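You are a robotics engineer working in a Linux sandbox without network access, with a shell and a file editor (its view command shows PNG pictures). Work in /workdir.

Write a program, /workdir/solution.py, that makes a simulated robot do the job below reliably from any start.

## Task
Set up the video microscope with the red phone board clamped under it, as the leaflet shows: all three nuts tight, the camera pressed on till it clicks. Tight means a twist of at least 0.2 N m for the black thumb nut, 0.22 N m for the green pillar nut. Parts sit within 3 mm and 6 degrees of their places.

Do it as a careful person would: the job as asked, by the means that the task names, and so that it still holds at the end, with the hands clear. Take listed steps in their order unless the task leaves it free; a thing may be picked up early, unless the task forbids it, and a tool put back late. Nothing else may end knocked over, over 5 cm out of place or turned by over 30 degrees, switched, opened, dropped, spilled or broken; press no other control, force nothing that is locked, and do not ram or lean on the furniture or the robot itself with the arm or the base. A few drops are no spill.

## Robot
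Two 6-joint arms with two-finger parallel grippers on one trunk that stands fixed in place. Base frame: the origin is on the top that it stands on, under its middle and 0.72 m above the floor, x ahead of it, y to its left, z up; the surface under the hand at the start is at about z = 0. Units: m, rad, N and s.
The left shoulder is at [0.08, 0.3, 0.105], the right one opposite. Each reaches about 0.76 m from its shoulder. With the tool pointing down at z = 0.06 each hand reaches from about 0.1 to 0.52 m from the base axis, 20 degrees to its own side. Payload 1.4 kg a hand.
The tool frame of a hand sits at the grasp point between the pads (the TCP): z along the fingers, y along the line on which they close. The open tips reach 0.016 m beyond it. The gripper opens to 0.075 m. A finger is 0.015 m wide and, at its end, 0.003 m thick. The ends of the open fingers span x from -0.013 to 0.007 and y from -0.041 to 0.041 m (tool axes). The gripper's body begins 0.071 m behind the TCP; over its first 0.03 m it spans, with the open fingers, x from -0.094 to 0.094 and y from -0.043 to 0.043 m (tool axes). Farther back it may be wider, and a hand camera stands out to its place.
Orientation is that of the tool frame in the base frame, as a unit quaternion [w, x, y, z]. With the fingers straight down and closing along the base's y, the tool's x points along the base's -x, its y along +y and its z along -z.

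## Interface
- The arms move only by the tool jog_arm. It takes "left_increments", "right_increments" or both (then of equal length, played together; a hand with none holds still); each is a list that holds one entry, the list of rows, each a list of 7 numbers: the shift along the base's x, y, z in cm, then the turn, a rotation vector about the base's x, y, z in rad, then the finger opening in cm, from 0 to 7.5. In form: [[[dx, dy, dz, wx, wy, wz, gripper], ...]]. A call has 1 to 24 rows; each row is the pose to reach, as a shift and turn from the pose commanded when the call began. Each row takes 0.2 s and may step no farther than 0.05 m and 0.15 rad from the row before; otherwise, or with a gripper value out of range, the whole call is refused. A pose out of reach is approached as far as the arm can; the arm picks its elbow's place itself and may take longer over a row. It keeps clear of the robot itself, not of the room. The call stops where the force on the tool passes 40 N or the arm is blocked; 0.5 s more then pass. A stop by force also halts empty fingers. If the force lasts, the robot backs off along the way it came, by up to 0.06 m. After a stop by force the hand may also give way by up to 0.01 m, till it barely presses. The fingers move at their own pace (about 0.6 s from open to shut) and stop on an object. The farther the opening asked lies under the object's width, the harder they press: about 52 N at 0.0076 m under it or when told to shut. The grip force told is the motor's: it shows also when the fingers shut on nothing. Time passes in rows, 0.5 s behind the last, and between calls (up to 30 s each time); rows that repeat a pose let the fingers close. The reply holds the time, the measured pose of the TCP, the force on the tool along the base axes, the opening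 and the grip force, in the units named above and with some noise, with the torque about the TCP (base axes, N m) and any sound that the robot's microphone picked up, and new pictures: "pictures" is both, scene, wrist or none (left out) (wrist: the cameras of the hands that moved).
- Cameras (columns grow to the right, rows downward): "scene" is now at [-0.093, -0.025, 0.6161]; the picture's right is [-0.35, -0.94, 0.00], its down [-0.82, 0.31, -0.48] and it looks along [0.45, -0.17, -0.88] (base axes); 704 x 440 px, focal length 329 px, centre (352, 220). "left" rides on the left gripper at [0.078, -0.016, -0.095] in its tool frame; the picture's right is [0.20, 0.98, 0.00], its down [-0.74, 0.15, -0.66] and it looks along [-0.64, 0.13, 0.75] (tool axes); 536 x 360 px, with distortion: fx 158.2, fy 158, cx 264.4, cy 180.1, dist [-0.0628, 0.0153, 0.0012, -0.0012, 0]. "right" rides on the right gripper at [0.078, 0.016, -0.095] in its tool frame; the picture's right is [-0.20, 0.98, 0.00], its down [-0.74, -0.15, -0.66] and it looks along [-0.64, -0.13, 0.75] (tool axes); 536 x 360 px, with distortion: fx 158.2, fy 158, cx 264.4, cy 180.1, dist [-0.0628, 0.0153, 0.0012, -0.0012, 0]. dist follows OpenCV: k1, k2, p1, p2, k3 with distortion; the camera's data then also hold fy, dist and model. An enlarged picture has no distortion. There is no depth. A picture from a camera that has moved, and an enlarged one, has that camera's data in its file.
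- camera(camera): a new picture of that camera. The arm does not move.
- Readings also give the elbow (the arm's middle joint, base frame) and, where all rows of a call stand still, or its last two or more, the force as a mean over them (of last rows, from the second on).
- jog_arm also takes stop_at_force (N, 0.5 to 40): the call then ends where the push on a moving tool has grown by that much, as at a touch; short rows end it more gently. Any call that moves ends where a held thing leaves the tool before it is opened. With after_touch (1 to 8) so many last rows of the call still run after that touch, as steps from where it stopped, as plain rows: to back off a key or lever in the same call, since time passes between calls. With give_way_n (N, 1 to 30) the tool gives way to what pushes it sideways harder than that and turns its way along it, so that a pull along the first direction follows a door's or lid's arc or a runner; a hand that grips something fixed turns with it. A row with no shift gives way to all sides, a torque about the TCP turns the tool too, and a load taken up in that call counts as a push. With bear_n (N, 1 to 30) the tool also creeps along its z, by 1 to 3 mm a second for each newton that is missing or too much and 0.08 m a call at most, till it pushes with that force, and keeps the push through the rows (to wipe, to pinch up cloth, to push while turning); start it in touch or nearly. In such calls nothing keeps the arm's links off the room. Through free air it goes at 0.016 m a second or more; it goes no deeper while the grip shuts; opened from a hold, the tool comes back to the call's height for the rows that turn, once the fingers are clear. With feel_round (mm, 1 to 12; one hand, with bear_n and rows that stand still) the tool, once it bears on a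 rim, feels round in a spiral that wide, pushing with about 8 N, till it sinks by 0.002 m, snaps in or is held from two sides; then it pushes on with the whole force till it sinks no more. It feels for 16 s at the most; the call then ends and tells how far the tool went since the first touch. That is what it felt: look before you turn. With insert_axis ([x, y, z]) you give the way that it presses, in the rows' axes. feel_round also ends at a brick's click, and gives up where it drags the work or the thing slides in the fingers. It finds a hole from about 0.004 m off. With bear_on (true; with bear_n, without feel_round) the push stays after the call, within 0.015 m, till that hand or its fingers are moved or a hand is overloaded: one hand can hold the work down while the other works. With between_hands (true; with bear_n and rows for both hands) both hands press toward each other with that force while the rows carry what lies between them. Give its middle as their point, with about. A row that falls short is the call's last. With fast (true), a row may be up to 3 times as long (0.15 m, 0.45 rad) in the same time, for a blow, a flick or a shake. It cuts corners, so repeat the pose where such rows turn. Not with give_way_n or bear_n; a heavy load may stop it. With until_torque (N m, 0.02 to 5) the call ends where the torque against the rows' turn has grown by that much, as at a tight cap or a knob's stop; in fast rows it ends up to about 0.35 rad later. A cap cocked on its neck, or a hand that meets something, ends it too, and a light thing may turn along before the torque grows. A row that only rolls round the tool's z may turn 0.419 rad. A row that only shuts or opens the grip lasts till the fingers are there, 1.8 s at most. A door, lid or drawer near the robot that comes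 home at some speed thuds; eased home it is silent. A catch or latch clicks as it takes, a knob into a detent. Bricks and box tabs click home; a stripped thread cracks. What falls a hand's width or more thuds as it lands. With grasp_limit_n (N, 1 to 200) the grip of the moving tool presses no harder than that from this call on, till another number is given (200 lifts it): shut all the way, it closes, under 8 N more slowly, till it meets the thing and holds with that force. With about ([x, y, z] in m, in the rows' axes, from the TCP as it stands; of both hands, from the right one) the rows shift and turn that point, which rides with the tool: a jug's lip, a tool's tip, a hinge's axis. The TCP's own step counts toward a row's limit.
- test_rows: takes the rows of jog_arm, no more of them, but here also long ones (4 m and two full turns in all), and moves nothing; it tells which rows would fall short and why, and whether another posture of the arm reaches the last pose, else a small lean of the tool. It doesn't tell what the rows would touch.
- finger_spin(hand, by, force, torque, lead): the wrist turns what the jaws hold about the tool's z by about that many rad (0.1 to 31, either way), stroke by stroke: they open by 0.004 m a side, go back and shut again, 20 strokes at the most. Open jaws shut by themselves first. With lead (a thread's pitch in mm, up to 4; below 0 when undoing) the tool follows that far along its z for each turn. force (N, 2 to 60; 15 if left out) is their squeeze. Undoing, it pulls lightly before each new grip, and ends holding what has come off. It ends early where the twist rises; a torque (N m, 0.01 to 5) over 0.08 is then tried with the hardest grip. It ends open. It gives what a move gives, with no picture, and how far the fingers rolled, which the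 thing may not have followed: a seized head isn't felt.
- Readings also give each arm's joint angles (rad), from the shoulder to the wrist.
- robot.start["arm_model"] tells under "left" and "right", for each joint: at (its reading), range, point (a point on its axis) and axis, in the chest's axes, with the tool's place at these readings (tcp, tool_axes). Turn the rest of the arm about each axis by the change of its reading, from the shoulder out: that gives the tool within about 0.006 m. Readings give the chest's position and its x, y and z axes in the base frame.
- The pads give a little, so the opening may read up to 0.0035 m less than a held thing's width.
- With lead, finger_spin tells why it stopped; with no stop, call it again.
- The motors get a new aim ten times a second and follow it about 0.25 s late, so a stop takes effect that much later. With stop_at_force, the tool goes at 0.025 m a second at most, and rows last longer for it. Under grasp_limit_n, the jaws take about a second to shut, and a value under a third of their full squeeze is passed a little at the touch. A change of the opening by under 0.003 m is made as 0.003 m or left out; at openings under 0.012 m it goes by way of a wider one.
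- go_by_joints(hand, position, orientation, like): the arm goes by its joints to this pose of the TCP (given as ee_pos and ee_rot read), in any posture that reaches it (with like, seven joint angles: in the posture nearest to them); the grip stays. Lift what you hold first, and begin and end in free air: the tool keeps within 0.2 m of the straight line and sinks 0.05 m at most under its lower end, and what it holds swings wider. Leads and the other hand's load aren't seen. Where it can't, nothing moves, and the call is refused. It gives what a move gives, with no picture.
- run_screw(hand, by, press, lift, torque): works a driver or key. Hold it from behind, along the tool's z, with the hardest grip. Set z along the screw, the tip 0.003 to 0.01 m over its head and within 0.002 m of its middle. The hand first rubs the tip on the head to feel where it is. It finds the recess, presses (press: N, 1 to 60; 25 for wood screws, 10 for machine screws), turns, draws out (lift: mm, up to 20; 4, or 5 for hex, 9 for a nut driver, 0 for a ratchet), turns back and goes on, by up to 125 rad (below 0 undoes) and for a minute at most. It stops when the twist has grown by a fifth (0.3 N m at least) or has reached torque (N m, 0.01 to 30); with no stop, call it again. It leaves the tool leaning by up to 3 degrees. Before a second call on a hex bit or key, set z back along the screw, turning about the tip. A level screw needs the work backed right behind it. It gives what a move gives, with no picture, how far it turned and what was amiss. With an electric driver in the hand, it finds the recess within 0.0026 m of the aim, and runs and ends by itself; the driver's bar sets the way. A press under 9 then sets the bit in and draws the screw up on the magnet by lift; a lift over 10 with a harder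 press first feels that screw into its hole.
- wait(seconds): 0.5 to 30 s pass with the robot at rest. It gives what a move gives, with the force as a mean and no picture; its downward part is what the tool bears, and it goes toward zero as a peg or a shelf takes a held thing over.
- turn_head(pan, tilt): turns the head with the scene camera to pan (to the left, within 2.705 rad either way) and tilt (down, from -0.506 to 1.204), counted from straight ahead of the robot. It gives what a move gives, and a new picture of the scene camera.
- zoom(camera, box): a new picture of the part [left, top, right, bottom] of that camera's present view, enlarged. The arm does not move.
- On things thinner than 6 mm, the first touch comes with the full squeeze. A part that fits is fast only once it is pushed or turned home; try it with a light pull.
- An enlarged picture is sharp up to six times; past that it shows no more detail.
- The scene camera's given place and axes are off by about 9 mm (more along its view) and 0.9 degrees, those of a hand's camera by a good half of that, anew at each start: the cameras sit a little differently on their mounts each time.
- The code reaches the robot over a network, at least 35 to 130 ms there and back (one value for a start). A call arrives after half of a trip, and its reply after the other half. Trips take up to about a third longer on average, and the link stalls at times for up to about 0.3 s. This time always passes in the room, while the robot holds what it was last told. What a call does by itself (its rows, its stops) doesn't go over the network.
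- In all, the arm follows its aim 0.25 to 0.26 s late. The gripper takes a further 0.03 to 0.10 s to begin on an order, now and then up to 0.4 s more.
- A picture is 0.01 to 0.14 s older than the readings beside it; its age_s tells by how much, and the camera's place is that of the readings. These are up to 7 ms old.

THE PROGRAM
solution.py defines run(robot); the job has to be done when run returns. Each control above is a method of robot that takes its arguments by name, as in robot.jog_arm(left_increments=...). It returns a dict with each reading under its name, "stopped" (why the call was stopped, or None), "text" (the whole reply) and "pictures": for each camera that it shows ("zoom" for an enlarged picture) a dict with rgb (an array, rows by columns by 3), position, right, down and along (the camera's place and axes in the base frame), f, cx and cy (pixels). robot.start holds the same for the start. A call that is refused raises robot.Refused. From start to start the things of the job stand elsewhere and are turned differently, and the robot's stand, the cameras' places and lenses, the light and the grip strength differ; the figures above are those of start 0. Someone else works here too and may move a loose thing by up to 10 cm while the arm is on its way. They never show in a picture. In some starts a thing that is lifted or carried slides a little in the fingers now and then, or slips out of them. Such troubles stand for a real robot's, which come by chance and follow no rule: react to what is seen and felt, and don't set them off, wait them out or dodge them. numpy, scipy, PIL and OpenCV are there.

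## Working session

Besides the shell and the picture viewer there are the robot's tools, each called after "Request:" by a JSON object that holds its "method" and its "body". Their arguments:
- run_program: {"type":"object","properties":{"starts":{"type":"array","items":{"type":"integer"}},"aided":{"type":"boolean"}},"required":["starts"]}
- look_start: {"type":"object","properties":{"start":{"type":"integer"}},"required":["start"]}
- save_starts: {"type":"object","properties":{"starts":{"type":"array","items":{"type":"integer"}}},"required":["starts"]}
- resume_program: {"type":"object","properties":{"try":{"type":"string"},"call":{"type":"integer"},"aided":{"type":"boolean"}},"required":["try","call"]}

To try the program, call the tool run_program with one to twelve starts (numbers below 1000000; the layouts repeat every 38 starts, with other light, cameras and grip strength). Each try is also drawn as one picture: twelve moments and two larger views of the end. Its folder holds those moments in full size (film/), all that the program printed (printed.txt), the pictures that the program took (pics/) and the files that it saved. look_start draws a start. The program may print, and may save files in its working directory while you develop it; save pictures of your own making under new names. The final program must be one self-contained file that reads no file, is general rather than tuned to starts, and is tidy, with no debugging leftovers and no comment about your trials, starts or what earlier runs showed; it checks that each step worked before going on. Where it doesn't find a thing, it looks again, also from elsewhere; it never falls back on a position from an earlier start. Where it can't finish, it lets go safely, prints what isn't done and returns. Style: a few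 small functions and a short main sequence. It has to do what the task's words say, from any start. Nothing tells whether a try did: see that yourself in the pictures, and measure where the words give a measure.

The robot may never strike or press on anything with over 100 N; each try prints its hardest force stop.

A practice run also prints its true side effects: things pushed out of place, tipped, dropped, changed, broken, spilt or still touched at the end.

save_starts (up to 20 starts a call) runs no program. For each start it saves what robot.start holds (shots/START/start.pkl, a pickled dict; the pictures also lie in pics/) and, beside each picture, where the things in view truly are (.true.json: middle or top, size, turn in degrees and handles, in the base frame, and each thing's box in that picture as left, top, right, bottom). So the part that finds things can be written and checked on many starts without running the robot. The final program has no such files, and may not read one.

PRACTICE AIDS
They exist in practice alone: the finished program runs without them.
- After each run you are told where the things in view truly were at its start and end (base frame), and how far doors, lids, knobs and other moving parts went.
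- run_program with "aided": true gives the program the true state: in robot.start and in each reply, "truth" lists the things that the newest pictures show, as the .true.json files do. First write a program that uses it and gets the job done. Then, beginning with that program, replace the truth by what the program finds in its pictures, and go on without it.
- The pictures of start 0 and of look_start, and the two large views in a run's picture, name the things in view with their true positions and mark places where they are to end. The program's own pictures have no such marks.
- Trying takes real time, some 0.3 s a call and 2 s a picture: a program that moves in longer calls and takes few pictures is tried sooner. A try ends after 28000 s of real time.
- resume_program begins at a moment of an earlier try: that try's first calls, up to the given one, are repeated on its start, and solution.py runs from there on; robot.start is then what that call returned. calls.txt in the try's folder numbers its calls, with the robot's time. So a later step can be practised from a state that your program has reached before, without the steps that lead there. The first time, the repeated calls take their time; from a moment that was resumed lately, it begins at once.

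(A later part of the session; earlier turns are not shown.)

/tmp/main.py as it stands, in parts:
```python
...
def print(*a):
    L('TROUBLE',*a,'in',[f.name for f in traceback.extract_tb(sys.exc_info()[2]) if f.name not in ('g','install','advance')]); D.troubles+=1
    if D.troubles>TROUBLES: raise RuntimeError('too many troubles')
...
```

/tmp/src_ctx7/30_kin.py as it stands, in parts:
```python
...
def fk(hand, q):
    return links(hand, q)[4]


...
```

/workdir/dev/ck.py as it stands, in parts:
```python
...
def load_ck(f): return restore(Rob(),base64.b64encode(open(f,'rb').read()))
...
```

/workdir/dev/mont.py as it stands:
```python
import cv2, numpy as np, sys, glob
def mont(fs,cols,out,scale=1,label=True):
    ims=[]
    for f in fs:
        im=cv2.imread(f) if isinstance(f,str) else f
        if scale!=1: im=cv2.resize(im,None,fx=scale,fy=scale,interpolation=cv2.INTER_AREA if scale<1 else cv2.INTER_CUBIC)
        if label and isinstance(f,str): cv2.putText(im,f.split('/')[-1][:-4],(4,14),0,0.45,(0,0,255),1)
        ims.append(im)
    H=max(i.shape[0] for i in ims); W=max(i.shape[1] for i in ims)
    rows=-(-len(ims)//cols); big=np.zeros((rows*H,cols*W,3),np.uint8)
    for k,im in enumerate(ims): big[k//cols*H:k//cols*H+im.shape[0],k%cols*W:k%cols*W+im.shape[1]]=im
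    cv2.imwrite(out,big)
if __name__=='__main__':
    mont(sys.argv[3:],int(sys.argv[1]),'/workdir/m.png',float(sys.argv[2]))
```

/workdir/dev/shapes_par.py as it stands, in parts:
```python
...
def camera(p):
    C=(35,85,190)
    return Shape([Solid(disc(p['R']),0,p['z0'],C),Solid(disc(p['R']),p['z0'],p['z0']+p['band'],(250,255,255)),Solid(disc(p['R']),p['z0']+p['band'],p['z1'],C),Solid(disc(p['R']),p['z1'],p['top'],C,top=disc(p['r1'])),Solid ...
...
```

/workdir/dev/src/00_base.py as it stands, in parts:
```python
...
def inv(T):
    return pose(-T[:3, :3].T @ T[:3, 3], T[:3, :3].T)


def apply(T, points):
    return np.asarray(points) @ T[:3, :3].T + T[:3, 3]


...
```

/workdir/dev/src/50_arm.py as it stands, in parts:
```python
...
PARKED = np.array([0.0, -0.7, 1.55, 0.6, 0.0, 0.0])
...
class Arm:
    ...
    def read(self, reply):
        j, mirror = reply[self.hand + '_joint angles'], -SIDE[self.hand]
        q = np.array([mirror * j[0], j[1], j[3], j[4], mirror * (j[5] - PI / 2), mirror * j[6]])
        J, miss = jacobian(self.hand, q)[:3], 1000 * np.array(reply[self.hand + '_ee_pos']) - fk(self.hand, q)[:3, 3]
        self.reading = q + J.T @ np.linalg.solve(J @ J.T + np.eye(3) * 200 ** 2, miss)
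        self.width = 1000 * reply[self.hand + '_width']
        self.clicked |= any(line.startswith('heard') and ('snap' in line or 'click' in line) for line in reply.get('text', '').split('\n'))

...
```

View /workdir/m.png

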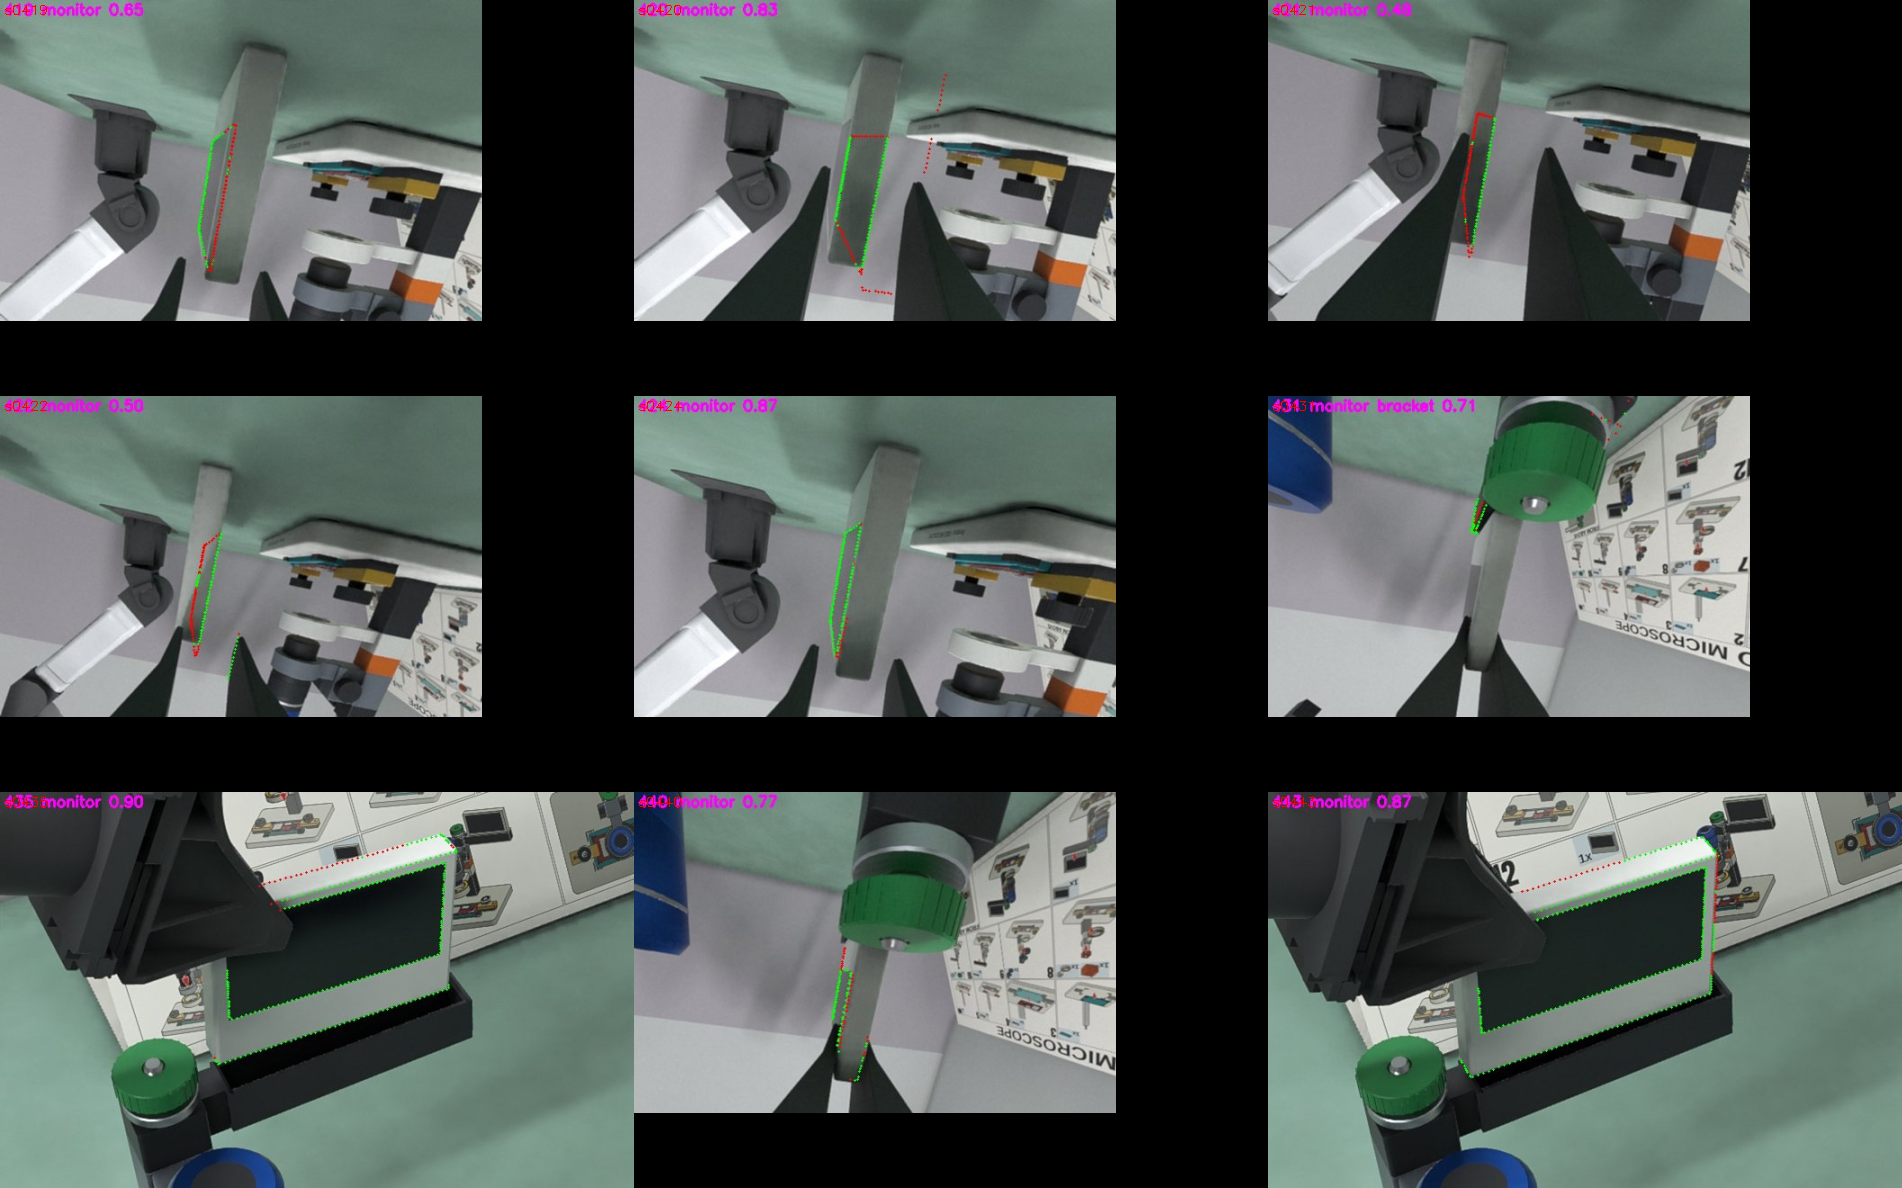

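```bash
cd /workdir && cat dev/ck.py dev/lib.py | head -90; cat dev/src/10_solid.py
```

```text
exec(open('/workdir/dev/lib.py').read())
os.chdir('/tmp'); exec(open('/workdir/dev/exp/dbg.py').read()); os.chdir('/workdir')
class Rob: pass
def load_ck(f): return restore(Rob(),base64.b64encode(open(f,'rb').read()))
def load_obs(run):
    out=[]
    with open(run+'/obs.pkl','rb') as f:
        while True:
            try: o=pickle.load(f)
            except EOFError: break
            C=o['C']; o['view']=View(dict(rgb=cv2.imdecode(o['jpg'],1),f=o['f'],cx=o['centre'][0]+.5,cy=o['centre'][1]+.5,position=C[:3,3]/1000,right=C[:3,0],down=C[:3,1],along=C[:3,2]))
            o['others']=[(SHAPES[n] if isinstance(n,str) else fingers(round(n[1]),n[2]),U) for n,U in o['others'] if isinstance(n,str) or 0<=n[1]<80]; out.append(o)
    return out
def big(view,items,others=(),up=2,gamma=1):
    im=cv2.resize(np.clip(255*(np.clip(view.rgb,0,255)/255)**gamma,0,255).astype('u1')[:,:,::-1],None,fx=up,fy=up,interpolation=cv2.INTER_CUBIC)
    for shape,T in items:
        e=Edges(view,shape,T,others)
        if not len(e.local): continue
        px,off,w=e.peaks(T,5); good=(w*np.exp(-0.5*(off/1.3)**2)).max(1)>0.3
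        for u,g in zip((px+.5)*up-.5,good): cv2.circle(im,(int(round(u[0])),int(round(u[1]))),1,(0,255,0) if g else (0,0,255),-1)
    return im
import glob, pickle, json, sys, os
sys.path.insert(0,'/workdir/dev')
for _f in sorted(glob.glob('/workdir/dev/src/*.py')): exec(compile(open(_f).read(),_f,'exec'))
from mont import mont
from util import load
np.set_printoptions(precision=2,suppress=True,linewidth=170)
def overlay(view,items,others=(),up=1,gamma=1):
    im=np.clip(255*(np.clip(view.rgb,0,255)/255)**gamma,0,255).astype('u1')[:,:,::-1].copy()
    if up!=1: im=cv2.resize(im,None,fx=up,fy=up,interpolation=cv2.INTER_CUBIC)
    for k,(shape,T) in enumerate(items):
        e=Edges(view,shape,T,[it for j,it in enumerate(items) if j!=k]+list(others))
        if len(e.local)==0: continue
        px,off,w=e.peaks(T,5); good=(w*np.exp(-0.5*(off/1.3)**2)).max(1)>0.3
        for u,g in zip(px,good):
            u=(u+0.5)*up-0.5
            cv2.circle(im,(int(round(u[0])),int(round(u[1]))),0 if up==1 else 1,(0,255,0) if g else (0,0,255),-1)
    return im
def shift_search(view,shape,T,others=(),rng=40):
    e=Edges(view,shape,T,others,most=150); px,_=e.jacobian(T)
    g=np.arange(-rng,rng+1,2.0); S=np.stack(np.meshgrid(g,g),-1).reshape(-1,2)
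    r=e.response(px[:,None]+S[None],2.0,1.5); sc=(r*r/(1+r*r)).mean(0); return S[sc.argmax()],sc.max()
def bundle(make,par,obs,free,its=4,par_sig=2.0,reach=5,verbose=True):
    """obs: list of [views, T, prior, cov, others]; fits poses and parameters"""
    par=dict(par); par0=dict(par)
    for it in range(its):
        sh=make(par); D=[]
        for k in free:
            q=dict(par); q[k]+=1e-4; s2=make(q); D.append((s2.points-sh.points)/1e-4 if s2.points.shape==sh.points.shape else sh.points*0)
        D=np.array(D); n=len(free); H=np.eye(n)/par_sig**2; g=np.array([(par0[k]-par[k]) for k in free])/par_sig**2; sc=[]
        for o in obs:
            views,T,prior,cov,others=o
            f=refine(views[0],sh,T,prior,cov,others,(reach,)); o[1]=T=f.T; sc.append(f.score)
            A=np.zeros((6+n,6+n)); b=np.zeros(6+n); A[:6,:6]=np.linalg.inv(cov); b[:6]=A[:6,:6]@gap(T,prior)
            for v in views:
                e=Edges(v,sh,T,others,most=2000)
                if len(e.local)<6: continue
                px,off,w=e.peaks(T,reach+3); _,J=e.jacobian(T); sig=max(1.0,reach/2*0.7**it)
                like=w*np.exp(-0.5*(off/sig)**2); share=like/(like.sum(1,keepdims=True)+0.12)
                Jp=np.einsum('ni,kni->nk',J[:,:3]@T[:3,:3],D[:,e.rows]); F=np.c_[J,Jp]
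                A+=(F.T*share.sum(1))@F/2; b+=F.T@(share*off).sum(1)/2
            K=A[6:,:6]@np.linalg.inv(A[:6,:6]); H+=A[6:,6:]-K@A[:6,6:]; g+=b[6:]-K@b[:6]
        d=np.linalg.solve(H,g)
        for k,x in zip(free,d): par[k]+=x
    sd=np.sqrt(np.diag(np.linalg.inv(H)))
    if verbose: print(' '.join(f'{k}={par[k]:.2f}'+(f'({s:.1f})' if s>0.1 else '') for k,s in zip(free,sd)),'| scores',np.round(sc,2))
    return par
# ---------------------------------------------------------------- solids

def rect(x0, x1, y0, y1, radius=0.0):
    """A rectangle's outline, anticlockwise, with corners of that radius."""
    x0, x1 = sorted((x0, x1))
    y0, y1 = sorted((y0, y1))
    arc = np.linspace(0, PI / 2, 5 if radius > 3 else 4 if radius else 1)
    corners = (x1 - radius, y1 - radius), (x0 + radius, y1 - radius), (x0 + radius, y0 + radius), (x1 - radius, y0 + radius)
    return np.array([(x + radius * math.cos(a + k * PI / 2), y + radius * math.sin(a + k * PI / 2))
                     for k, (x, y) in enumerate(corners) for a in arc])


def square(side, radius=0.0, x=0.0):
    return rect(x - side / 2, x + side / 2, -side / 2, side / 2, radius)


def disc(radius, x=0.0, y=0.0):
    count = 16 if radius < 6 else 32
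    a = np.arange(count) * 2 * PI / count
    return np.c_[np.cos(a), np.sin(a)] * radius * (1 + (PI / count) ** 2 / 3) + (x, y)


class Solid:
    """A convex block between two heights, with holes (outline, floor height) going down from its top."""

    def __init__(self, outline, z0, z1, colour, top=None, holes=(), fillet=0.0, at=None, edges=True, metal=False):
        self.at = np.eye(4) if at is None else at
        self.colour, self.fillet, self.metal, self.rims = np.array(colour, float), fillet, metal, []
        self.corners, self.planes = self.block(outline, outline if top is None else top, z0, z1, 1)
        self.holes = [self.block(hole, hole, floor, z1, -1, floor <= z0)[1] for hole, floor in holes]
        self.middle = (self.corners.max(0) + self.corners.min(0)) / 2
        self.radius = np.linalg.norm(self.corners - self.middle, axis=1).max()
        if not edges:
            self.rims = []

    def block(self, lower, upper, z0, z1, sign, through=True):
        """Corners and planes of the block (sign 1) or of a hole (-1); its edges are added to self.rims."""
        lo, hi = (apply(self.at, np.c_[outline, np.full(len(outline), z)]) for outline, z in ((lower, z0), (upper, z1)))
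        lo_next, hi_next = np.roll(lo, -1, 0), np.roll(hi, -1, 0)
        sides = unit(np.cross(hi_next - lo, hi - lo_next))
        up = np.tile(self.at[:3, 2], (len(lo), 1))
        self.rims.append((hi, hi_next, up, sign * sides))
        if through:
            self.rims.append((lo, lo_next, -up, sign * sides))
        if sign > 0:
            self.rims.append((lo, hi, sides, np.roll(sides, 1, 0)))
        normals = np.r_[sides, up[:1], -up[:1]]
        extra = 0.01 * (sign < 0)
        return np.r_[lo, hi], (normals, np.r_[dots(sides, lo + hi_next) / 2, up[0] @ hi[0] + extra, extra - up[0] @ lo[0]])

    def hit(self, origin, rays):
        """Depth, surface normal and whether that is inside a hole, for rays from one origin."""
        def span(planes):
            normals, offsets = planes
            slope = rays @ normals.T
            t = (offsets - normals @ origin) / np.where(np.abs(slope) < 1e-9, 1e-9, slope)
            enter, leave = np.where(slope < 0, t, -np.inf), np.where(slope >= 0, t, np.inf)
            return enter.max(1), leave.min(1), normals[enter.argmax(1)], normals[leave.argmin(1)]

        near, far, normal, _ = span(self.planes)
        inner = np.zeros(len(rays), bool)
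        for hole in self.holes:
            enter, leave, _, wall = span(hole)
            inside = (enter <= near) & (near < leave)
            near, normal, inner = np.where(inside, leave, near), np.where(inside[:, None], -wall, normal), inner | inside
        return np.where((near < far) & (near > 0), near, np.inf), normal, inner


class Shape:
    """A thing made of solids, with points spread along all their edges."""

    def __init__(self, solids, spacing=1.2):
        self.solids = solids
        self.corners = np.concatenate([s.corners for s in solids])
        self.lo, self.hi = self.corners.min(0), self.corners.max(0)
        self.middle, self.radius = (self.lo + self.hi) / 2, norm(self.hi - self.lo) / 2
        self.centres, self.radii = np.array([s.middle for s in solids]), np.array([s.radius for s in solids])
        self.normals, self.offsets = (np.concatenate(column) for column in zip(*[s.planes for s in solids]))
        self.starts = np.cumsum([0] + [len(s.planes[1]) for s in solids[:-1]])
        rims = [(*rim, np.full(len(rim[0]), s.fillet), np.full(len(rim[0]), s.metal)) for s in solids for rim in s.rims]
        if rims:
            a, b, n1, n2, fillet, metal = (np.concatenate(column) for column in zip(*rims))
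            length = np.linalg.norm(b - a, axis=1)
            count = np.clip(length / spacing + 0.637, 1, 48).astype(int)
            edge = np.repeat(np.arange(len(a)), count)
            share = (np.arange(len(edge)) - np.repeat(np.cumsum(count) - count, count) + 0.5) / count[edge]
            self.points = a[edge] + (b - a)[edge] * share[:, None]
            self.along, self.n1, self.n2 = unit(b - a)[edge], n1[edge], n2[edge]
            self.fillet, self.metal, self.length = fillet[edge], metal[edge], (length / count)[edge]
            self.sketch = self.points[::len(self.points) // 70 + 1]

    def distance(self, points):
        """How far the points are from it at least; its holes count as filled."""
        return np.maximum.reduceat(points @ self.normals.T - self.offsets, self.starts, axis=1).min(1)


class Zone:
    """All within a radius of the stretch from a to b, which lies along an axis."""

    def __init__(self, a, b, radius):
        self.ends, self.radius, self.lo, self.hi = (a, b), radius, np.subtract(a, radius), np.add(b, radius)

    def distance(self, points):
        return np.linalg.norm(points - np.clip(points, *self.ends), axis=1) - self.radius


TABLE_COLOUR = np.array([134.0, 158.0, 149.0])


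def cast(scene, origin, rays):
    """Depth, rough colour and index in the scene (a list of (shape, pose); -1 is the table) that the rays meet."""
    depth, colour = np.full(len(rays), np.inf), np.tile(TABLE_COLOUR, (len(rays), 1))
    owner = np.full(len(rays), -1)
    for index, (shape, T) in enumerate(scene):
        o, d = (origin - T[:3, 3]) @ T[:3, :3], rays @ T[:3, :3]
        toward = shape.centres - o
        near = (d @ toward.T) ** 2 > dots(toward, toward) - shape.radii ** 2
        for k in np.flatnonzero(near.any(0)):
            rows = np.flatnonzero(near[:, k])
            t, normal, inner = shape.solids[k].hit(o, d[rows])
            first = t < depth[rows]
            shade = (0.58 + 0.42 * (normal[first] @ T[2, :3])) * np.where(inner[first], 0.6, 1)
            rows = rows[first]
            depth[rows], colour[rows], owner[rows] = t[first], shape.solids[k].colour * shade[:, None], index
    return depth, colour, owner
```

```bash
cd /workdir && export OMP_NUM_THREADS=1 && cat > /tmp/t.py <<'E'
exec(open('/workdir/dev/ck.py').read())
bench,stand,parts=load_ck(glob.glob('runs/040_start9/ck_6_*')[0])
for a in bench.arms:
    T=fk(a.hand,PARKED); C=T@a.camera.local
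    print(a.hand,'tcp',T[:3,3],'z',T[:3,2],'cam',C[:3,3],'look',C[:3,2],'down',C[:3,1])
    for y in (115,0,-135,-384):
        for z in (20,200):
            v=apply(inv(C),np.array([330,y,z])); print('   ',y,z,(v[:2]/v[2]).round(2),round(v[2]))
import re,collections
R=collections.defaultdict(list)
for f in glob.glob('runs/040_*/dbg.txt'):
    for l in open(f):
        m=re.search(r'RESULT (.*) True \((\S+) (\S+) (\S+) \| (\S+) (\S+) (\S+)\)',l)
        if m: R[m[1].split()[-1] if 'nut' not in m[1] and 'spacer' not in m[1] else m[1].split()[-2]].append([float(m[k]) for k in range(2,8)])
for k,v in R.items(): print(k,len(v),np.mean(v,0).round(1),np.std(v,0).round(1))
E
python3 /tmp/t.py
```

```text
left tcp [298.15 300.   498.98] z [0.99 0.   0.12] cam [211.08 282.61 408.72] look [0.68 0.13 0.72] down [-0.74  0.16  0.66]
    115 20 [0.36 1.66] -223
    115 200 [1.26 2.71] -93
    0 20 [0.81 1.63] -238
    0 200 [2.13 2.51] -108
    -135 20 [1.27 1.6 ] -256
    -135 200 [2.88 2.33] -126
    -384 20 [1.97 1.56] -289
    -384 200 [3.82 2.1 ] -159
right tcp [ 298.15 -300.    498.98] z [0.99 0.   0.12] cam [ 217.77 -281.9   413.22] look [ 0.68 -0.13  0.73] down [-0.74 -0.15  0.66]
    115 20 [-1.17  1.53] -262
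    115 200 [-2.61  2.14] -132
    0 20 [-0.79  1.55] -247
    0 200 [-1.99  2.28] -116
    -135 20 [-0.28  1.59] -229
    -135 200 [-1.01  2.49] -98
    -384 20 [0.92 1.67] -196
    -384 200 [2.22 3.19] -65
cradle 8 [ 0.1  0.   0.6 -0.3  0.  -0. ] [0.2 0.2 0.1 0.3 0.3 0.2]
board 13 [ 0.3 -0.3  0.7 -0.1 -0.4  0.7] [0.5 0.2 0.5 0.4 0.7 0.6]
clamp 15 [-0.2  0.   0.6 -0.   0.6  0.1] [0.5 0.5 0.7 1.  0.8 0.6]
thumb 16 [ 0.  -0.3 -0.2 -0.9  0.3 -0. ] [0.5 0.2 0.5 0.8 0.9 0.3]
long 6 [0.3 0.1 0.1 0.1 0.1 0.4] [0.2 0.2 0.2 0.2 0.2 0.7]
lamp 6 [ 0.5 -0.2  0.2 -0.2 -1.4  0. ] [0.2 0.3 0.5 0.3 0.2 0.2]
orange 6 [ 0.4 -0.1  0.8  0.3 -1.4  0.2] [0.2 0.4 0.2 1.5 0.8 0.3]
arm 6 [ 0.9  0.1  0.5 -0.4 -1.1  0.1] [0.2 0.2 0.5 0.3 0.3 0.1]
bracket 6 [ 1.2  0.4  0.5  2.5 -1.6 -0.1] [0.7 0.1 0.3 0.4 0.5 0.3]
washer 6 [ 0.7 -0.4  0.9  1.4 -0.5  0.2] [0.5 0.2 0.5 0.8 1.3 0.2]
green 6 [-0.3 -0.1 -0.2 -0.4  0.4  0.1] [0.8 0.2 0.7 1.2 0.6 0.4]
lens 5 [-0.   0.4  0.4  0.3  0.3 -0.1] [0.2 0.4 0.1 0.1 0.2 0.4]
camera 5 [-0.  -0.5 -0.4 -0.1  0.4  0.1] [0.3 0.3 0.6 0.4 0.2 0.7]
monitor 5 [-0.2  0.   1.8 -1.9  1.2  0.8] [0.6 0.5 0.4 0.3 0.1 0.8]
```

```bash
cd /workdir && grep -h -B3 -A6 "slipped out" runs/03[1-6]*/dbg.txt runs/040_start6/dbg.txt runs/040_start12/dbg.txt | grep -E "slipped|MOVED|FOUND|heard|in hand|grip \(0" | cut -c1-170; grep -h "FAR" runs/040_*/dbg.txt | wc -l; awk -F'[][ ]' '$2>=964 && $2<=972' runs/040_start6/dbg.txt | cut -c1-150
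```

```text
[859 1325s] in hand (-0.4 0.1 -0.5 | -0.5 -0.1 -0.3)
[861 1329s] TROUBLE the focus arm slipped out of the fingers; trying again in ['deliver', 'carry', 'travel', 'swing', 'swing', 'send']
[1170 1882s] TROUBLE the green nut slipped out of the fingers; trying again in ['deliver', 'screw_down', 'send', 'send']
[501 758s] TROUBLE the right thumb nut slipped out of the fingers; trying again in ['deliver', 'screw_down', 'send', 'send']
[1493 2305s] TROUBLE the green nut slipped out of the fingers; trying again in ['deliver', 'screw_down', 'send', 'send']
[218 387s]   grip (0, 200) width 19.1 squeeze 60.2
[220 391s] TROUBLE the right gold clamp slipped out of the fingers; trying again in ['lift', 'lift', 'line', 'send']
[230 404s] FOUND right gold clamp [661.  84.  -0.] views 2
[969 1964s] in hand (-0.7 -0.1 0.5 | 0.1 -0.7 -0.1)
[970 1969s] TEXT jog_arm ['heard: thud', 'stopped in row 13 (right hand): the held thing left the tool; the commanded pose is now the measured one']
[971 1971s] TROUBLE the zoom lens slipped out of the fingers; trying again in ['deliver', 'carry', 'travel', 'swing', 'swing', 'send']
[694 1396s] in hand (2.0 -0.3 -0.9 | 0.1 1.0 0.1)
[696 1400s] TROUBLE the washer slipped out of the fingers; trying again in ['deliver', 'carry', 'travel', 'swing', 'swing', 'send']
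[700 1403s] FOUND washer [439. -62.  -0.] views 1
37
[965 1962s]   settle r 2 calls, miss (-0.2 -1.2 0.4 | -0.1 0.1 -0.0) F [-0.2 -0.6  0.1] sag [ -1.  -3.   4. -10.  -8.   7.]
[966 1963s]   grip (0, 200) width 43.0 squeeze 60.0
[968 1964s] see#396 r zoom lens: ok sc 0.86 n 362 moved (1.1 -0.6 0.6 | -0.2 -0.3 -0.0) sd (1.2 0.7 1.0 | 0.6 1.0 0.4) px/mm 2.7
[969 1964s] see#397 s zoom lens: ok sc 1.00 n 43 moved (0.6 -1.6 0.4 | -0.5 -0.5 -0.1) sd (1.4 1.5 1.2 | 0.3 0.4 0.5) px/mm 2.3
[969 1964s] in hand (-0.7 -0.1 0.5 | 0.1 -0.7 -0.1)
[970 1969s] TEXT jog_arm ['heard: thud', 'stopped in row 13 (right hand): the held thing left the tool; the commanded pose is now the measured one']
[971 1971s] TROUBLE the zoom lens slipped out of the fingers; trying again in ['deliver', 'carry', 'travel', 'swing', 'swing', 'send']
[972 1972s]   grip (57,) width 56.9 squeeze 0.1
[972 1972s] SEARCH zoom lens
```

```bash
cd /workdir/runs/040_start2 && grep -E "see#(3[7-9]|4[0-9]|20[5-9]|21[0-9]) " dbg.txt | grep -E "cradle|orange" | cut -c1-170; python3 ../../dev/mont.py 4 0.7 s0038.jpg s0039.jpg s0042.jpg s0044.jpg s0206.jpg s0207.jpg s0211.jpg s0213.jpg
```

```text
[61 100s] see#37 l teal cradle: ok sc 0.94 n 339 moved (0.9 1.5 0.8 | 0.1 0.1 0.3) sd (1.3 1.4 0.6 | 0.2 0.3 1.2) px/mm 2.9
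[67 112s] see#38 l teal cradle: ok sc 0.79 n 359 moved (0.3 -0.9 -0.5 | -0.4 0.0 -0.1) sd (0.3 0.8 1.0 | 1.1 0.4 0.4) px/mm 3.0
[68 112s] see#39 s teal cradle: ok sc 0.82 n 242 moved (-4.6 11.2 0.8 | 0.1 0.7 0.7) sd (2.1 6.4 9.4 | 11.3 2.0 0.6) px/mm 2.3
[72 121s] see#42 l teal cradle: ok sc 0.92 n 346 moved (0.1 -10.1 -0.6 | -0.1 -0.1 -0.2) sd (0.3 6.3 9.6 | 11.5 0.4 0.4) px/mm 2.6
[73 121s] see#44 s teal cradle: ok sc 0.84 n 249 moved (-0.2 1.3 1.1 | -0.4 0.4 0.1) sd (0.3 0.3 0.4 | 0.3 0.3 0.3) px/mm 2.4
[77 127s] see#47 l teal cradle: ok sc 0.91 n 356 moved (0.1 -1.1 -0.8 | 0.7 -0.2 0.0) sd (0.2 0.4 0.7 | 0.8 0.4 0.4) px/mm 3.0
[78 127s] see#49 s teal cradle: ok sc 0.70 n 245 moved (-0.1 1.3 0.9 | -0.2 0.5 0.1) sd (0.3 0.3 0.4 | 0.3 0.3 0.3) px/mm 2.3
[538 1100s] see#205 l orange spacer: ok sc 0.96 n 110 moved (0.0 -0.5 -0.1 | 0.1 0.1 -0.0) sd (0.2 0.6 0.6 | 0.8 0.3 0.4) px/mm 2.2
[539 1100s] see#207 s orange spacer: ok sc 0.94 n 35 moved (0.2 6.4 -3.0 | -1.0 0.2 0.8) sd (0.4 6.1 9.4 | 11.5 0.4 0.6) px/mm 2.9
[545 1108s] see#211 l orange spacer: ok sc 0.89 n 80 moved (-0.0 -5.3 3.9 | -1.1 -0.1 0.1) sd (0.3 6.5 9.4 | 11.5 0.5 0.5) px/mm 2.7
[546 1108s] see#213 s orange spacer: ok sc 0.92 n 46 moved (-0.0 4.0 -7.2 | 1.0 -0.1 -0.2) sd (0.4 6.1 9.4 | 11.6 0.4 0.6) px/mm 2.8
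[560 1133s] see#215 l orange spacer: ok sc 0.92 n 47 moved (0.5 0.5 0.9 | 3.9 -0.8 -0.7) sd (0.7 0.8 1.2 | 1.2 1.2 1.2) px/mm 1.2
[561 1133s] see#217 s orange spacer: ok sc 0.77 n 65 moved (0.0 0.0 -0.1 | -1.9 -0.7 0.6) sd (0.3 0.6 0.4 | 0.6 0.5 0.7) px/mm 1.5
```

View /workdir/m.png

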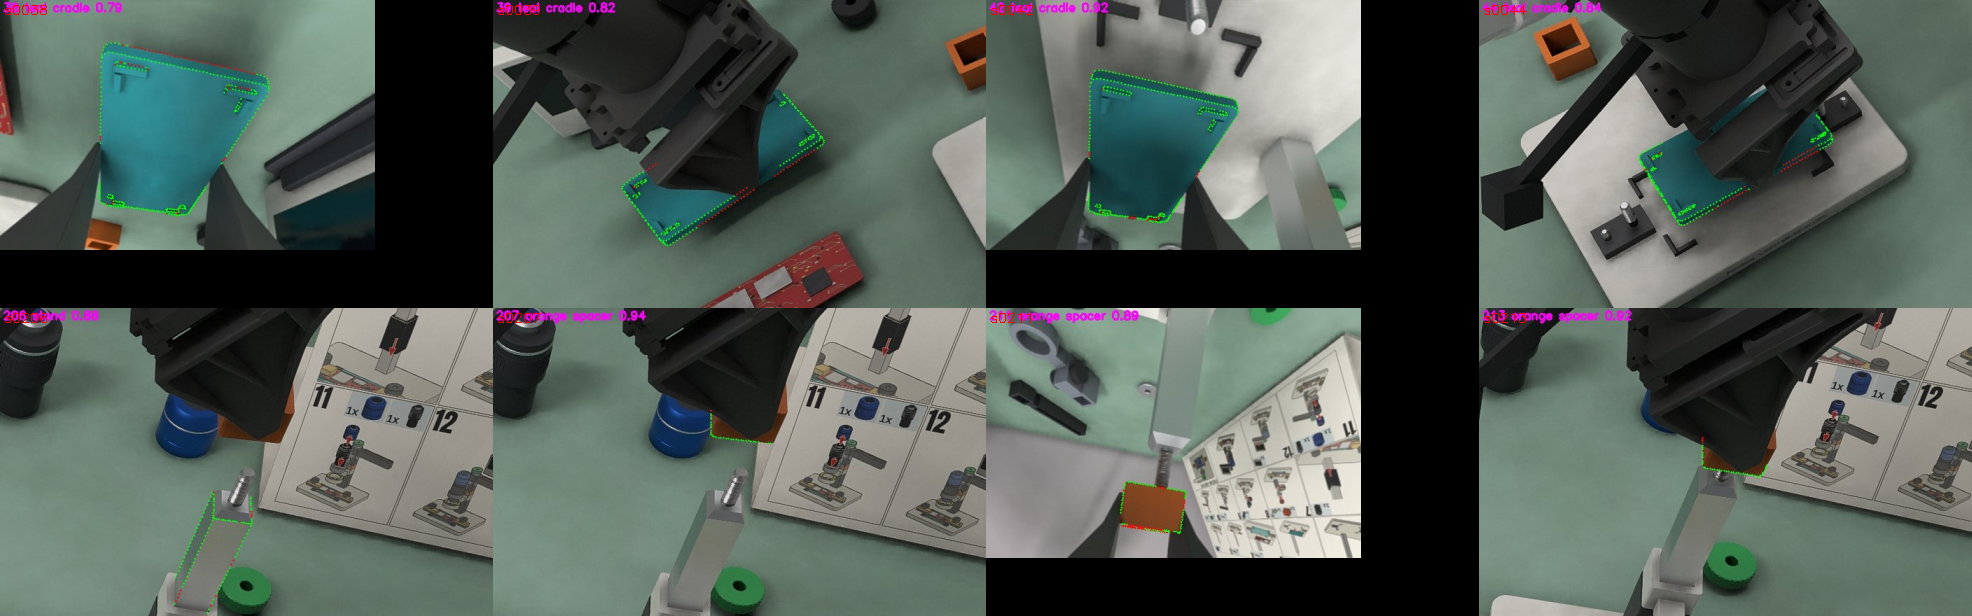

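```bash
cd /workdir && for s in 6 4 15; do echo start $s; awk '/===== red phone/,/CHECKPOINT 2/' runs/040_start$s/dbg.txt | grep -E "WIGGLE|TAMP|RESULT|slide|settle" | cut -c1-150 | tail -22; done; cat dev/src/40_belief.py
```

```text
start 6
[112 219s]   settle l 1 calls, miss (-0.9 -0.1 0.7 | 0.3 0.0 -0.0) F [ 0.1  0.7 -0.7] sag 
[114 222s]   settle l 1 calls, miss (-0.8 0.3 -0.1 | 0.3 0.1 -0.1) F [-1.1 -0.2 -0.2] sag 
[123 236s]   settle l 1 calls, miss (-0.1 1.1 -0.5 | 0.2 0.0 0.2) F [-1.5  2.6 -1.2] sag 
[127 240s]   settle l 1 calls, miss (-0.1 0.3 0.3 | 0.1 0.0 0.1) F [ 0.2  0.  -0.6] sag 
[128 244s] WIGGLE board ros (-0.1 -1.9 2.8 | -0.6 -0.3 0.1) level 2.0 rest 1.6 F [ 0.8 -4.1  3.9]
[134 248s] RESULT red phone board True (0.7 -0.4 1.1 | -0.5 -0.7 1.4) TRUE [21. 27.]
[139 257s]   settle l 1 calls, miss (-0.4 0.9 -0.6 | 0.1 0.0 -0.0) F [-0.4  0.2 -0.8] sag 
[141 263s] TAMP board ros (0.2 -0.6 0.8 | -0.2 -0.4 0.2) level 2.0 rest 0.0 F [-0.1 -1.7  3.9]
[146 267s] RESULT red phone board True (0.7 -0.4 1.4 | -0.6 -0.8 1.4) TRUE [21. 27.]
[149 272s]   settle l 1 calls, miss (-0.8 0.7 -0.6 | 0.2 0.2 -0.1) F [0.4 0.2 0.4] sag 
[151 278s] TAMP board ros (0.7 -0.3 1.0 | -0.1 -0.1 0.5) level 2.0 rest 0.0 F [ 0.2 -1.1  3.3]
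[156 282s] RESULT red phone board True (0.7 -0.4 1.3 | -0.7 -0.9 1.4) TRUE [21. 27.]
[159 287s]   settle l 1 calls, miss (0.9 0.1 1.0 | 0.1 0.1 0.0) F [-0.2 -0.1 -0.1] sag 
[161 293s] TAMP board ros (0.5 -0.6 1.1 | -0.5 -0.5 0.2) level 2.0 rest 0.0 F [-0.5  1.4  2.7]
[166 296s] RESULT red phone board True (0.7 -0.4 1.3 | -0.7 -0.9 1.4) TRUE [21. 27.]
[169 301s]   settle l 1 calls, miss (-0.2 0.2 -1.0 | 0.0 0.1 -0.0) F [ 0.5 -0.7  0.2] sag 
[171 308s] TAMP board ros (0.2 -0.6 1.0 | -0.2 -0.5 0.1) level 2.0 rest 0.0 F [-0.1  0.1  2.1]
[176 311s] RESULT red phone board True (0.7 -0.4 1.3 | -0.7 -0.9 1.4) TRUE [21. 27.]
start 4
[94 159s]   settle r 1 calls, miss (-0.3 0.3 -0.7 | -0.1 0.1 -0.1) F [-0.2  0.1  0.1] sag 
[97 164s]   settle r 2 calls, miss (-0.1 -0.7 -0.4 | -0.2 0.0 0.0) F [-0.7  0.  -0.3] sag [ 1. -4.  3. -4.  0. -0.]
[107 186s]   settle r 1 calls, miss (-0.3 -0.2 -0.3 | -0.1 0.1 -0.1) F [0.2 0.3 0. ] sag 
[112 191s]   settle r 2 calls, miss (0.9 -0.4 -0.2 | 0.1 0.0 -0.1) F [-0.7  0.1 -0.6] sag [-1. -0. -2. -2.  0. -1.]
[113 196s] WIGGLE board ros (1.0 0.7 3.1 | 0.5 -0.3 0.3) level 2.0 rest 3.1 F [ 0.8 -0.6  2.1]
[119 200s] RESULT red phone board True (0.7 -0.2 0.8 | -0.3 -1.8 0.2) TRUE [21. 26.]
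[124 208s]   settle r 1 calls, miss (0.3 -0.7 -0.4 | -0.1 0.0 -0.3) F [-2.  -0.7 -0.1] sag 
[126 214s] TAMP board ros (1.1 0.3 -0.7 | 0.1 -0.3 0.5) level 2.0 rest 0.0 F [0.6 1.1 0.8]
[131 217s] RESULT red phone board True (0.2 -0.1 0.4 | 0.4 0.5 0.5) TRUE [21. 24.]
start 15
[91 158s]   settle l 1 calls, miss (0.1 -0.1 -0.3 | 0.2 0.2 0.0) F [-0.5  0.1 -0.5] sag 
[94 163s]   settle l 2 calls, miss (0.6 0.5 -0.1 | 0.1 0.0 0.0) F [ 0.5  0.6 -0.3] sag [ 3. -2. -0. -1.  1.  2.]
[104 179s]   settle l 1 calls, miss (-0.6 0.3 -0.5 | -0.0 -0.1 -0.0) F [-0.6 -1.1  0.8] sag 
[108 183s]   settle l 1 calls, miss (-0.3 0.5 -1.4 | 0.1 0.0 0.2) F [0.6 0.7 0.1] sag 
[109 188s] WIGGLE board ros (-0.2 -0.9 1.1 | -0.3 -0.2 -0.1) level 2.0 rest 1.5 F [ 0.3 -1.6  1.1]
[115 191s] RESULT red phone board True (-0.8 0.1 0.5 | 0.3 -0.1 0.8) TRUE [21. 24.]
[120 199s]   settle l 1 calls, miss (-0.6 1.1 0.4 | 0.2 0.1 -0.1) F [-0.3 -0.2  0.5] sag 
[122 206s] TAMP board ros (-0.2 -0.2 -0.7 | -0.2 0.0 0.5) level 2.0 rest 0.0 F [-0.3  0.2  0.9]
[127 209s] RESULT red phone board True (-0.0 0.0 -0.1 | -0.1 0.2 0.4) TRUE [21. 24.]
# ---------------------------------------------------------------- what is known, and how well

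def lever(r):
    """Turns a rigid move about one point into the same move about a point r farther on."""
    return np.block([[np.eye(3), np.cross(r, np.eye(3))], [np.zeros((3, 3)), np.eye(3)]])


def both(R):
    return np.kron(np.eye(2), R)


def spread(shift, turn):
    """The covariance of a move with those errors, each one number or three."""
    return np.diag(np.r_[np.broadcast_to(shift, 3), np.broadcast_to(turn, 3)] ** 2)


class Belief:
    """A Kalman filter over the errors of the joint readings, of the cameras' mounts and of all things' poses."""
    SIZE = 6 * 32

    def __init__(self):
        self.P, self.owners, self.used = np.zeros((self.SIZE, self.SIZE)), [], 0

    def claim(self, owner, cov):
        slot = slice(self.used, self.used + len(cov))
        self.P[slot, slot], self.used = cov, slot.stop
        self.owners.append(owner)
        return slot

    def observe(self, H, info, pull):
        """Takes in a measurement of H x, given as its information and that times its deviation."""
        gain = self.P @ H.T @ np.linalg.inv(np.eye(len(H)) + info @ H @ self.P @ H.T)
        change = gain @ pull
        self.P = self.P - gain @ info @ H @ self.P
        self.P = (self.P + self.P.T) / 2
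        for owner in self.owners:
            owner.nudge(change[owner.slot])

    def fade(self, slot, kept, cov):
        """Keeps only that share of what is known in the slot, and adds new doubt."""
        self.P[slot] *= np.reshape(kept, (-1, 1))
        self.P[:, slot] *= kept
        self.P[slot, slot] += cov


class Frame:
    """An uncertain pose that rides on a parent frame (None: the base)."""

    def __init__(self, belief, parent, local, cov):
        self.belief, self.parent, self.local, self.slot = belief, parent, local, belief.claim(self, cov)

    @property
    def T(self):
        return self.local if self.parent is None else self.parent.T @ self.local

    def nudge(self, change):
        self.local = moved(self.local, change)

    def slope(self, other=None):
        """How its pose moves with each of the filter's unknowns, in the base frame or as seen from another."""
        H = np.zeros((6, Belief.SIZE))
        H[:, self.slot] = np.eye(6) if self.parent is None else both(self.parent.T[:3, :3])
        for frame, sign in ((self.parent, 1), (other, -1)):
            if frame is not None:
                H += sign * lever(self.T[:3, 3] - frame.T[:3, 3]) @ frame.slope()
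        return H

    def doubt(self, other=None):
        H = self.slope(other)
        return H @ self.belief.P @ H.T

    def loosen(self, cov):
        self.belief.fade(self.slot, 1.0, cov)

    def put(self, parent, T, cov):
        """Forgets where it was."""
        self.parent, self.local = parent, T if parent is None else inv(parent.T) @ T
        self.belief.fade(self.slot, 0.0, cov)

    def attach(self, parent):
        """From now on it rides on that frame."""
        back, A = np.eye(4) if parent is None else inv(parent.T), np.eye(Belief.SIZE)
        A[self.slot] = both(back[:3, :3]) @ self.slope(parent)
        self.belief.P = A @ self.belief.P @ A.T
        self.parent, self.local = parent, back @ self.T
```

```bash
cd /workdir && cp -r dev/src /tmp/src_ctx8 && cat dev/ed.py dev/src/00_base.py | head -130; cat dev/plans.sh; ls dev dev/exp
```

```text
def P(f): return f if '/' in f else next(__import__('glob').iglob('/workdir/dev/src/'+f+'*'))
def sub(f,a,b,new):
    f=P(f); s=open(f).read(); assert s.count(a)==1,(f,a,s.count(a)); i=s.index(a); j=s.index(b,i+1) if b else len(s); open(f,'w').write(s[:i]+new+s[j:])
def rep(f,a,b):
    f=P(f); s=open(f).read(); assert s.count(a)==1,(f,a,s.count(a)); open(f,'w').write(s.replace(a,b))
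"""Sets up the video microscope as its leaflet shows.

Every part has a small solid model. Its place is found by fitting that model's edges to enlarged pictures, both
where it lies and in the fingers, and it is then steered onto its seat relative to the stand seen in the same view.
Lengths are in mm, angles in rad; poses are 4 x 4 matrices in the base frame.
"""
import math
from contextlib import contextmanager, suppress
from dataclasses import dataclass, replace
from functools import lru_cache
from itertools import product

import cv2
import numpy as np
from scipy import ndimage
from scipy.sparse.csgraph import dijkstra
from scipy.spatial.transform import Rotation

PI = math.pi
UP = np.array([0.0, 0.0, 1.0])


class Trouble(Exception):
    """A step did not work out."""


class Hopeless(Exception):
    """The job cannot go on."""


# ---------------------------------------------------------------- poses

def rx(a):
    c, s = math.cos(a), math.sin(a)
    return np.array([[1, 0, 0], [0, c, -s], [0, s, c]])


def ry(a):
    c, s = math.cos(a), math.sin(a)
    return np.array([[c, 0, s], [0, 1, 0], [-s, 0, c]])


def rz(a):
    c, s = math.cos(a), math.sin(a)
    return np.array([[c, -s, 0], [s, c, 0], [0, 0, 1]])


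def rot(vector):
    return cv2.Rodrigues(np.array(vector, float))[0]


def rotvec(R):
    return Rotation.from_matrix(R).as_rotvec()


def pose(p=(0, 0, 0), R=None):
    T = np.eye(4)
    T[:3, 3] = p
    if R is not None:
        T[:3, :3] = R
    return T


def inv(T):
    return pose(-T[:3, :3].T @ T[:3, 3], T[:3, :3].T)


def apply(T, points):
    return np.asarray(points) @ T[:3, :3].T + T[:3, 3]


def moved(T, d):
    """T shifted by d[:3] and turned about its own origin by d[3:], both in the axes that T is given in."""
    return pose(T[:3, 3] + d[:3], rot(d[3:]) @ T[:3, :3])


def gap(A, B):
    """The move that takes A to B."""
    return np.r_[B[:3, 3] - A[:3, 3], rotvec(B[:3, :3] @ A[:3, :3].T)]


def lifted(T, height):
    return pose(T[:3, 3] + UP * height, T[:3, :3])


def yaw_of(T):
    return math.atan2(T[1, 0] - T[0, 1], T[0, 0] + T[1, 1])


def norm(v):
    return float(np.linalg.norm(v))


def unit(v):
    return v / np.maximum(np.linalg.norm(v, axis=-1, keepdims=True), 1e-9)


def dots(a, b):
    return np.einsum('...i,...i->...', a, b)


#!/bin/bash
# plans.sh N... : dry runs, two at a time
cd /workdir; export OMP_NUM_THREADS=1
printf '%s\n' "$@" | xargs -P2 -I{} sh -c 'python3 dev/t_plan.py {} 2>&1 | tail -4 > /tmp/plan_{}.txt'
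for n in "$@"; do cat /tmp/plan_$n.txt; done
dev:
build.py
cache
ck.py
ed.py
exp
go.py
kin0.py
lib.py
log.sh
mock.py
mont.py
plans.sh
shapes_par.py
src
stand_fit.pkl
stands.json
sum.py
t_find.py
t_fing.py
t_fing2.py
t_kin.py
t_parts.py
t_plan.py
t_refit.py
t_seat.py
t_stand.py
t_stands.py
t_why.py
truth.py
util.py
views.py

dev/exp:
arm0.py
dbg.py
e10.py
e12.py
e14.py
e19.py
e26.py
e28.py
e32.py
e34.py
e35.py
e37.py
e38.py
e39.py
main1.py
```

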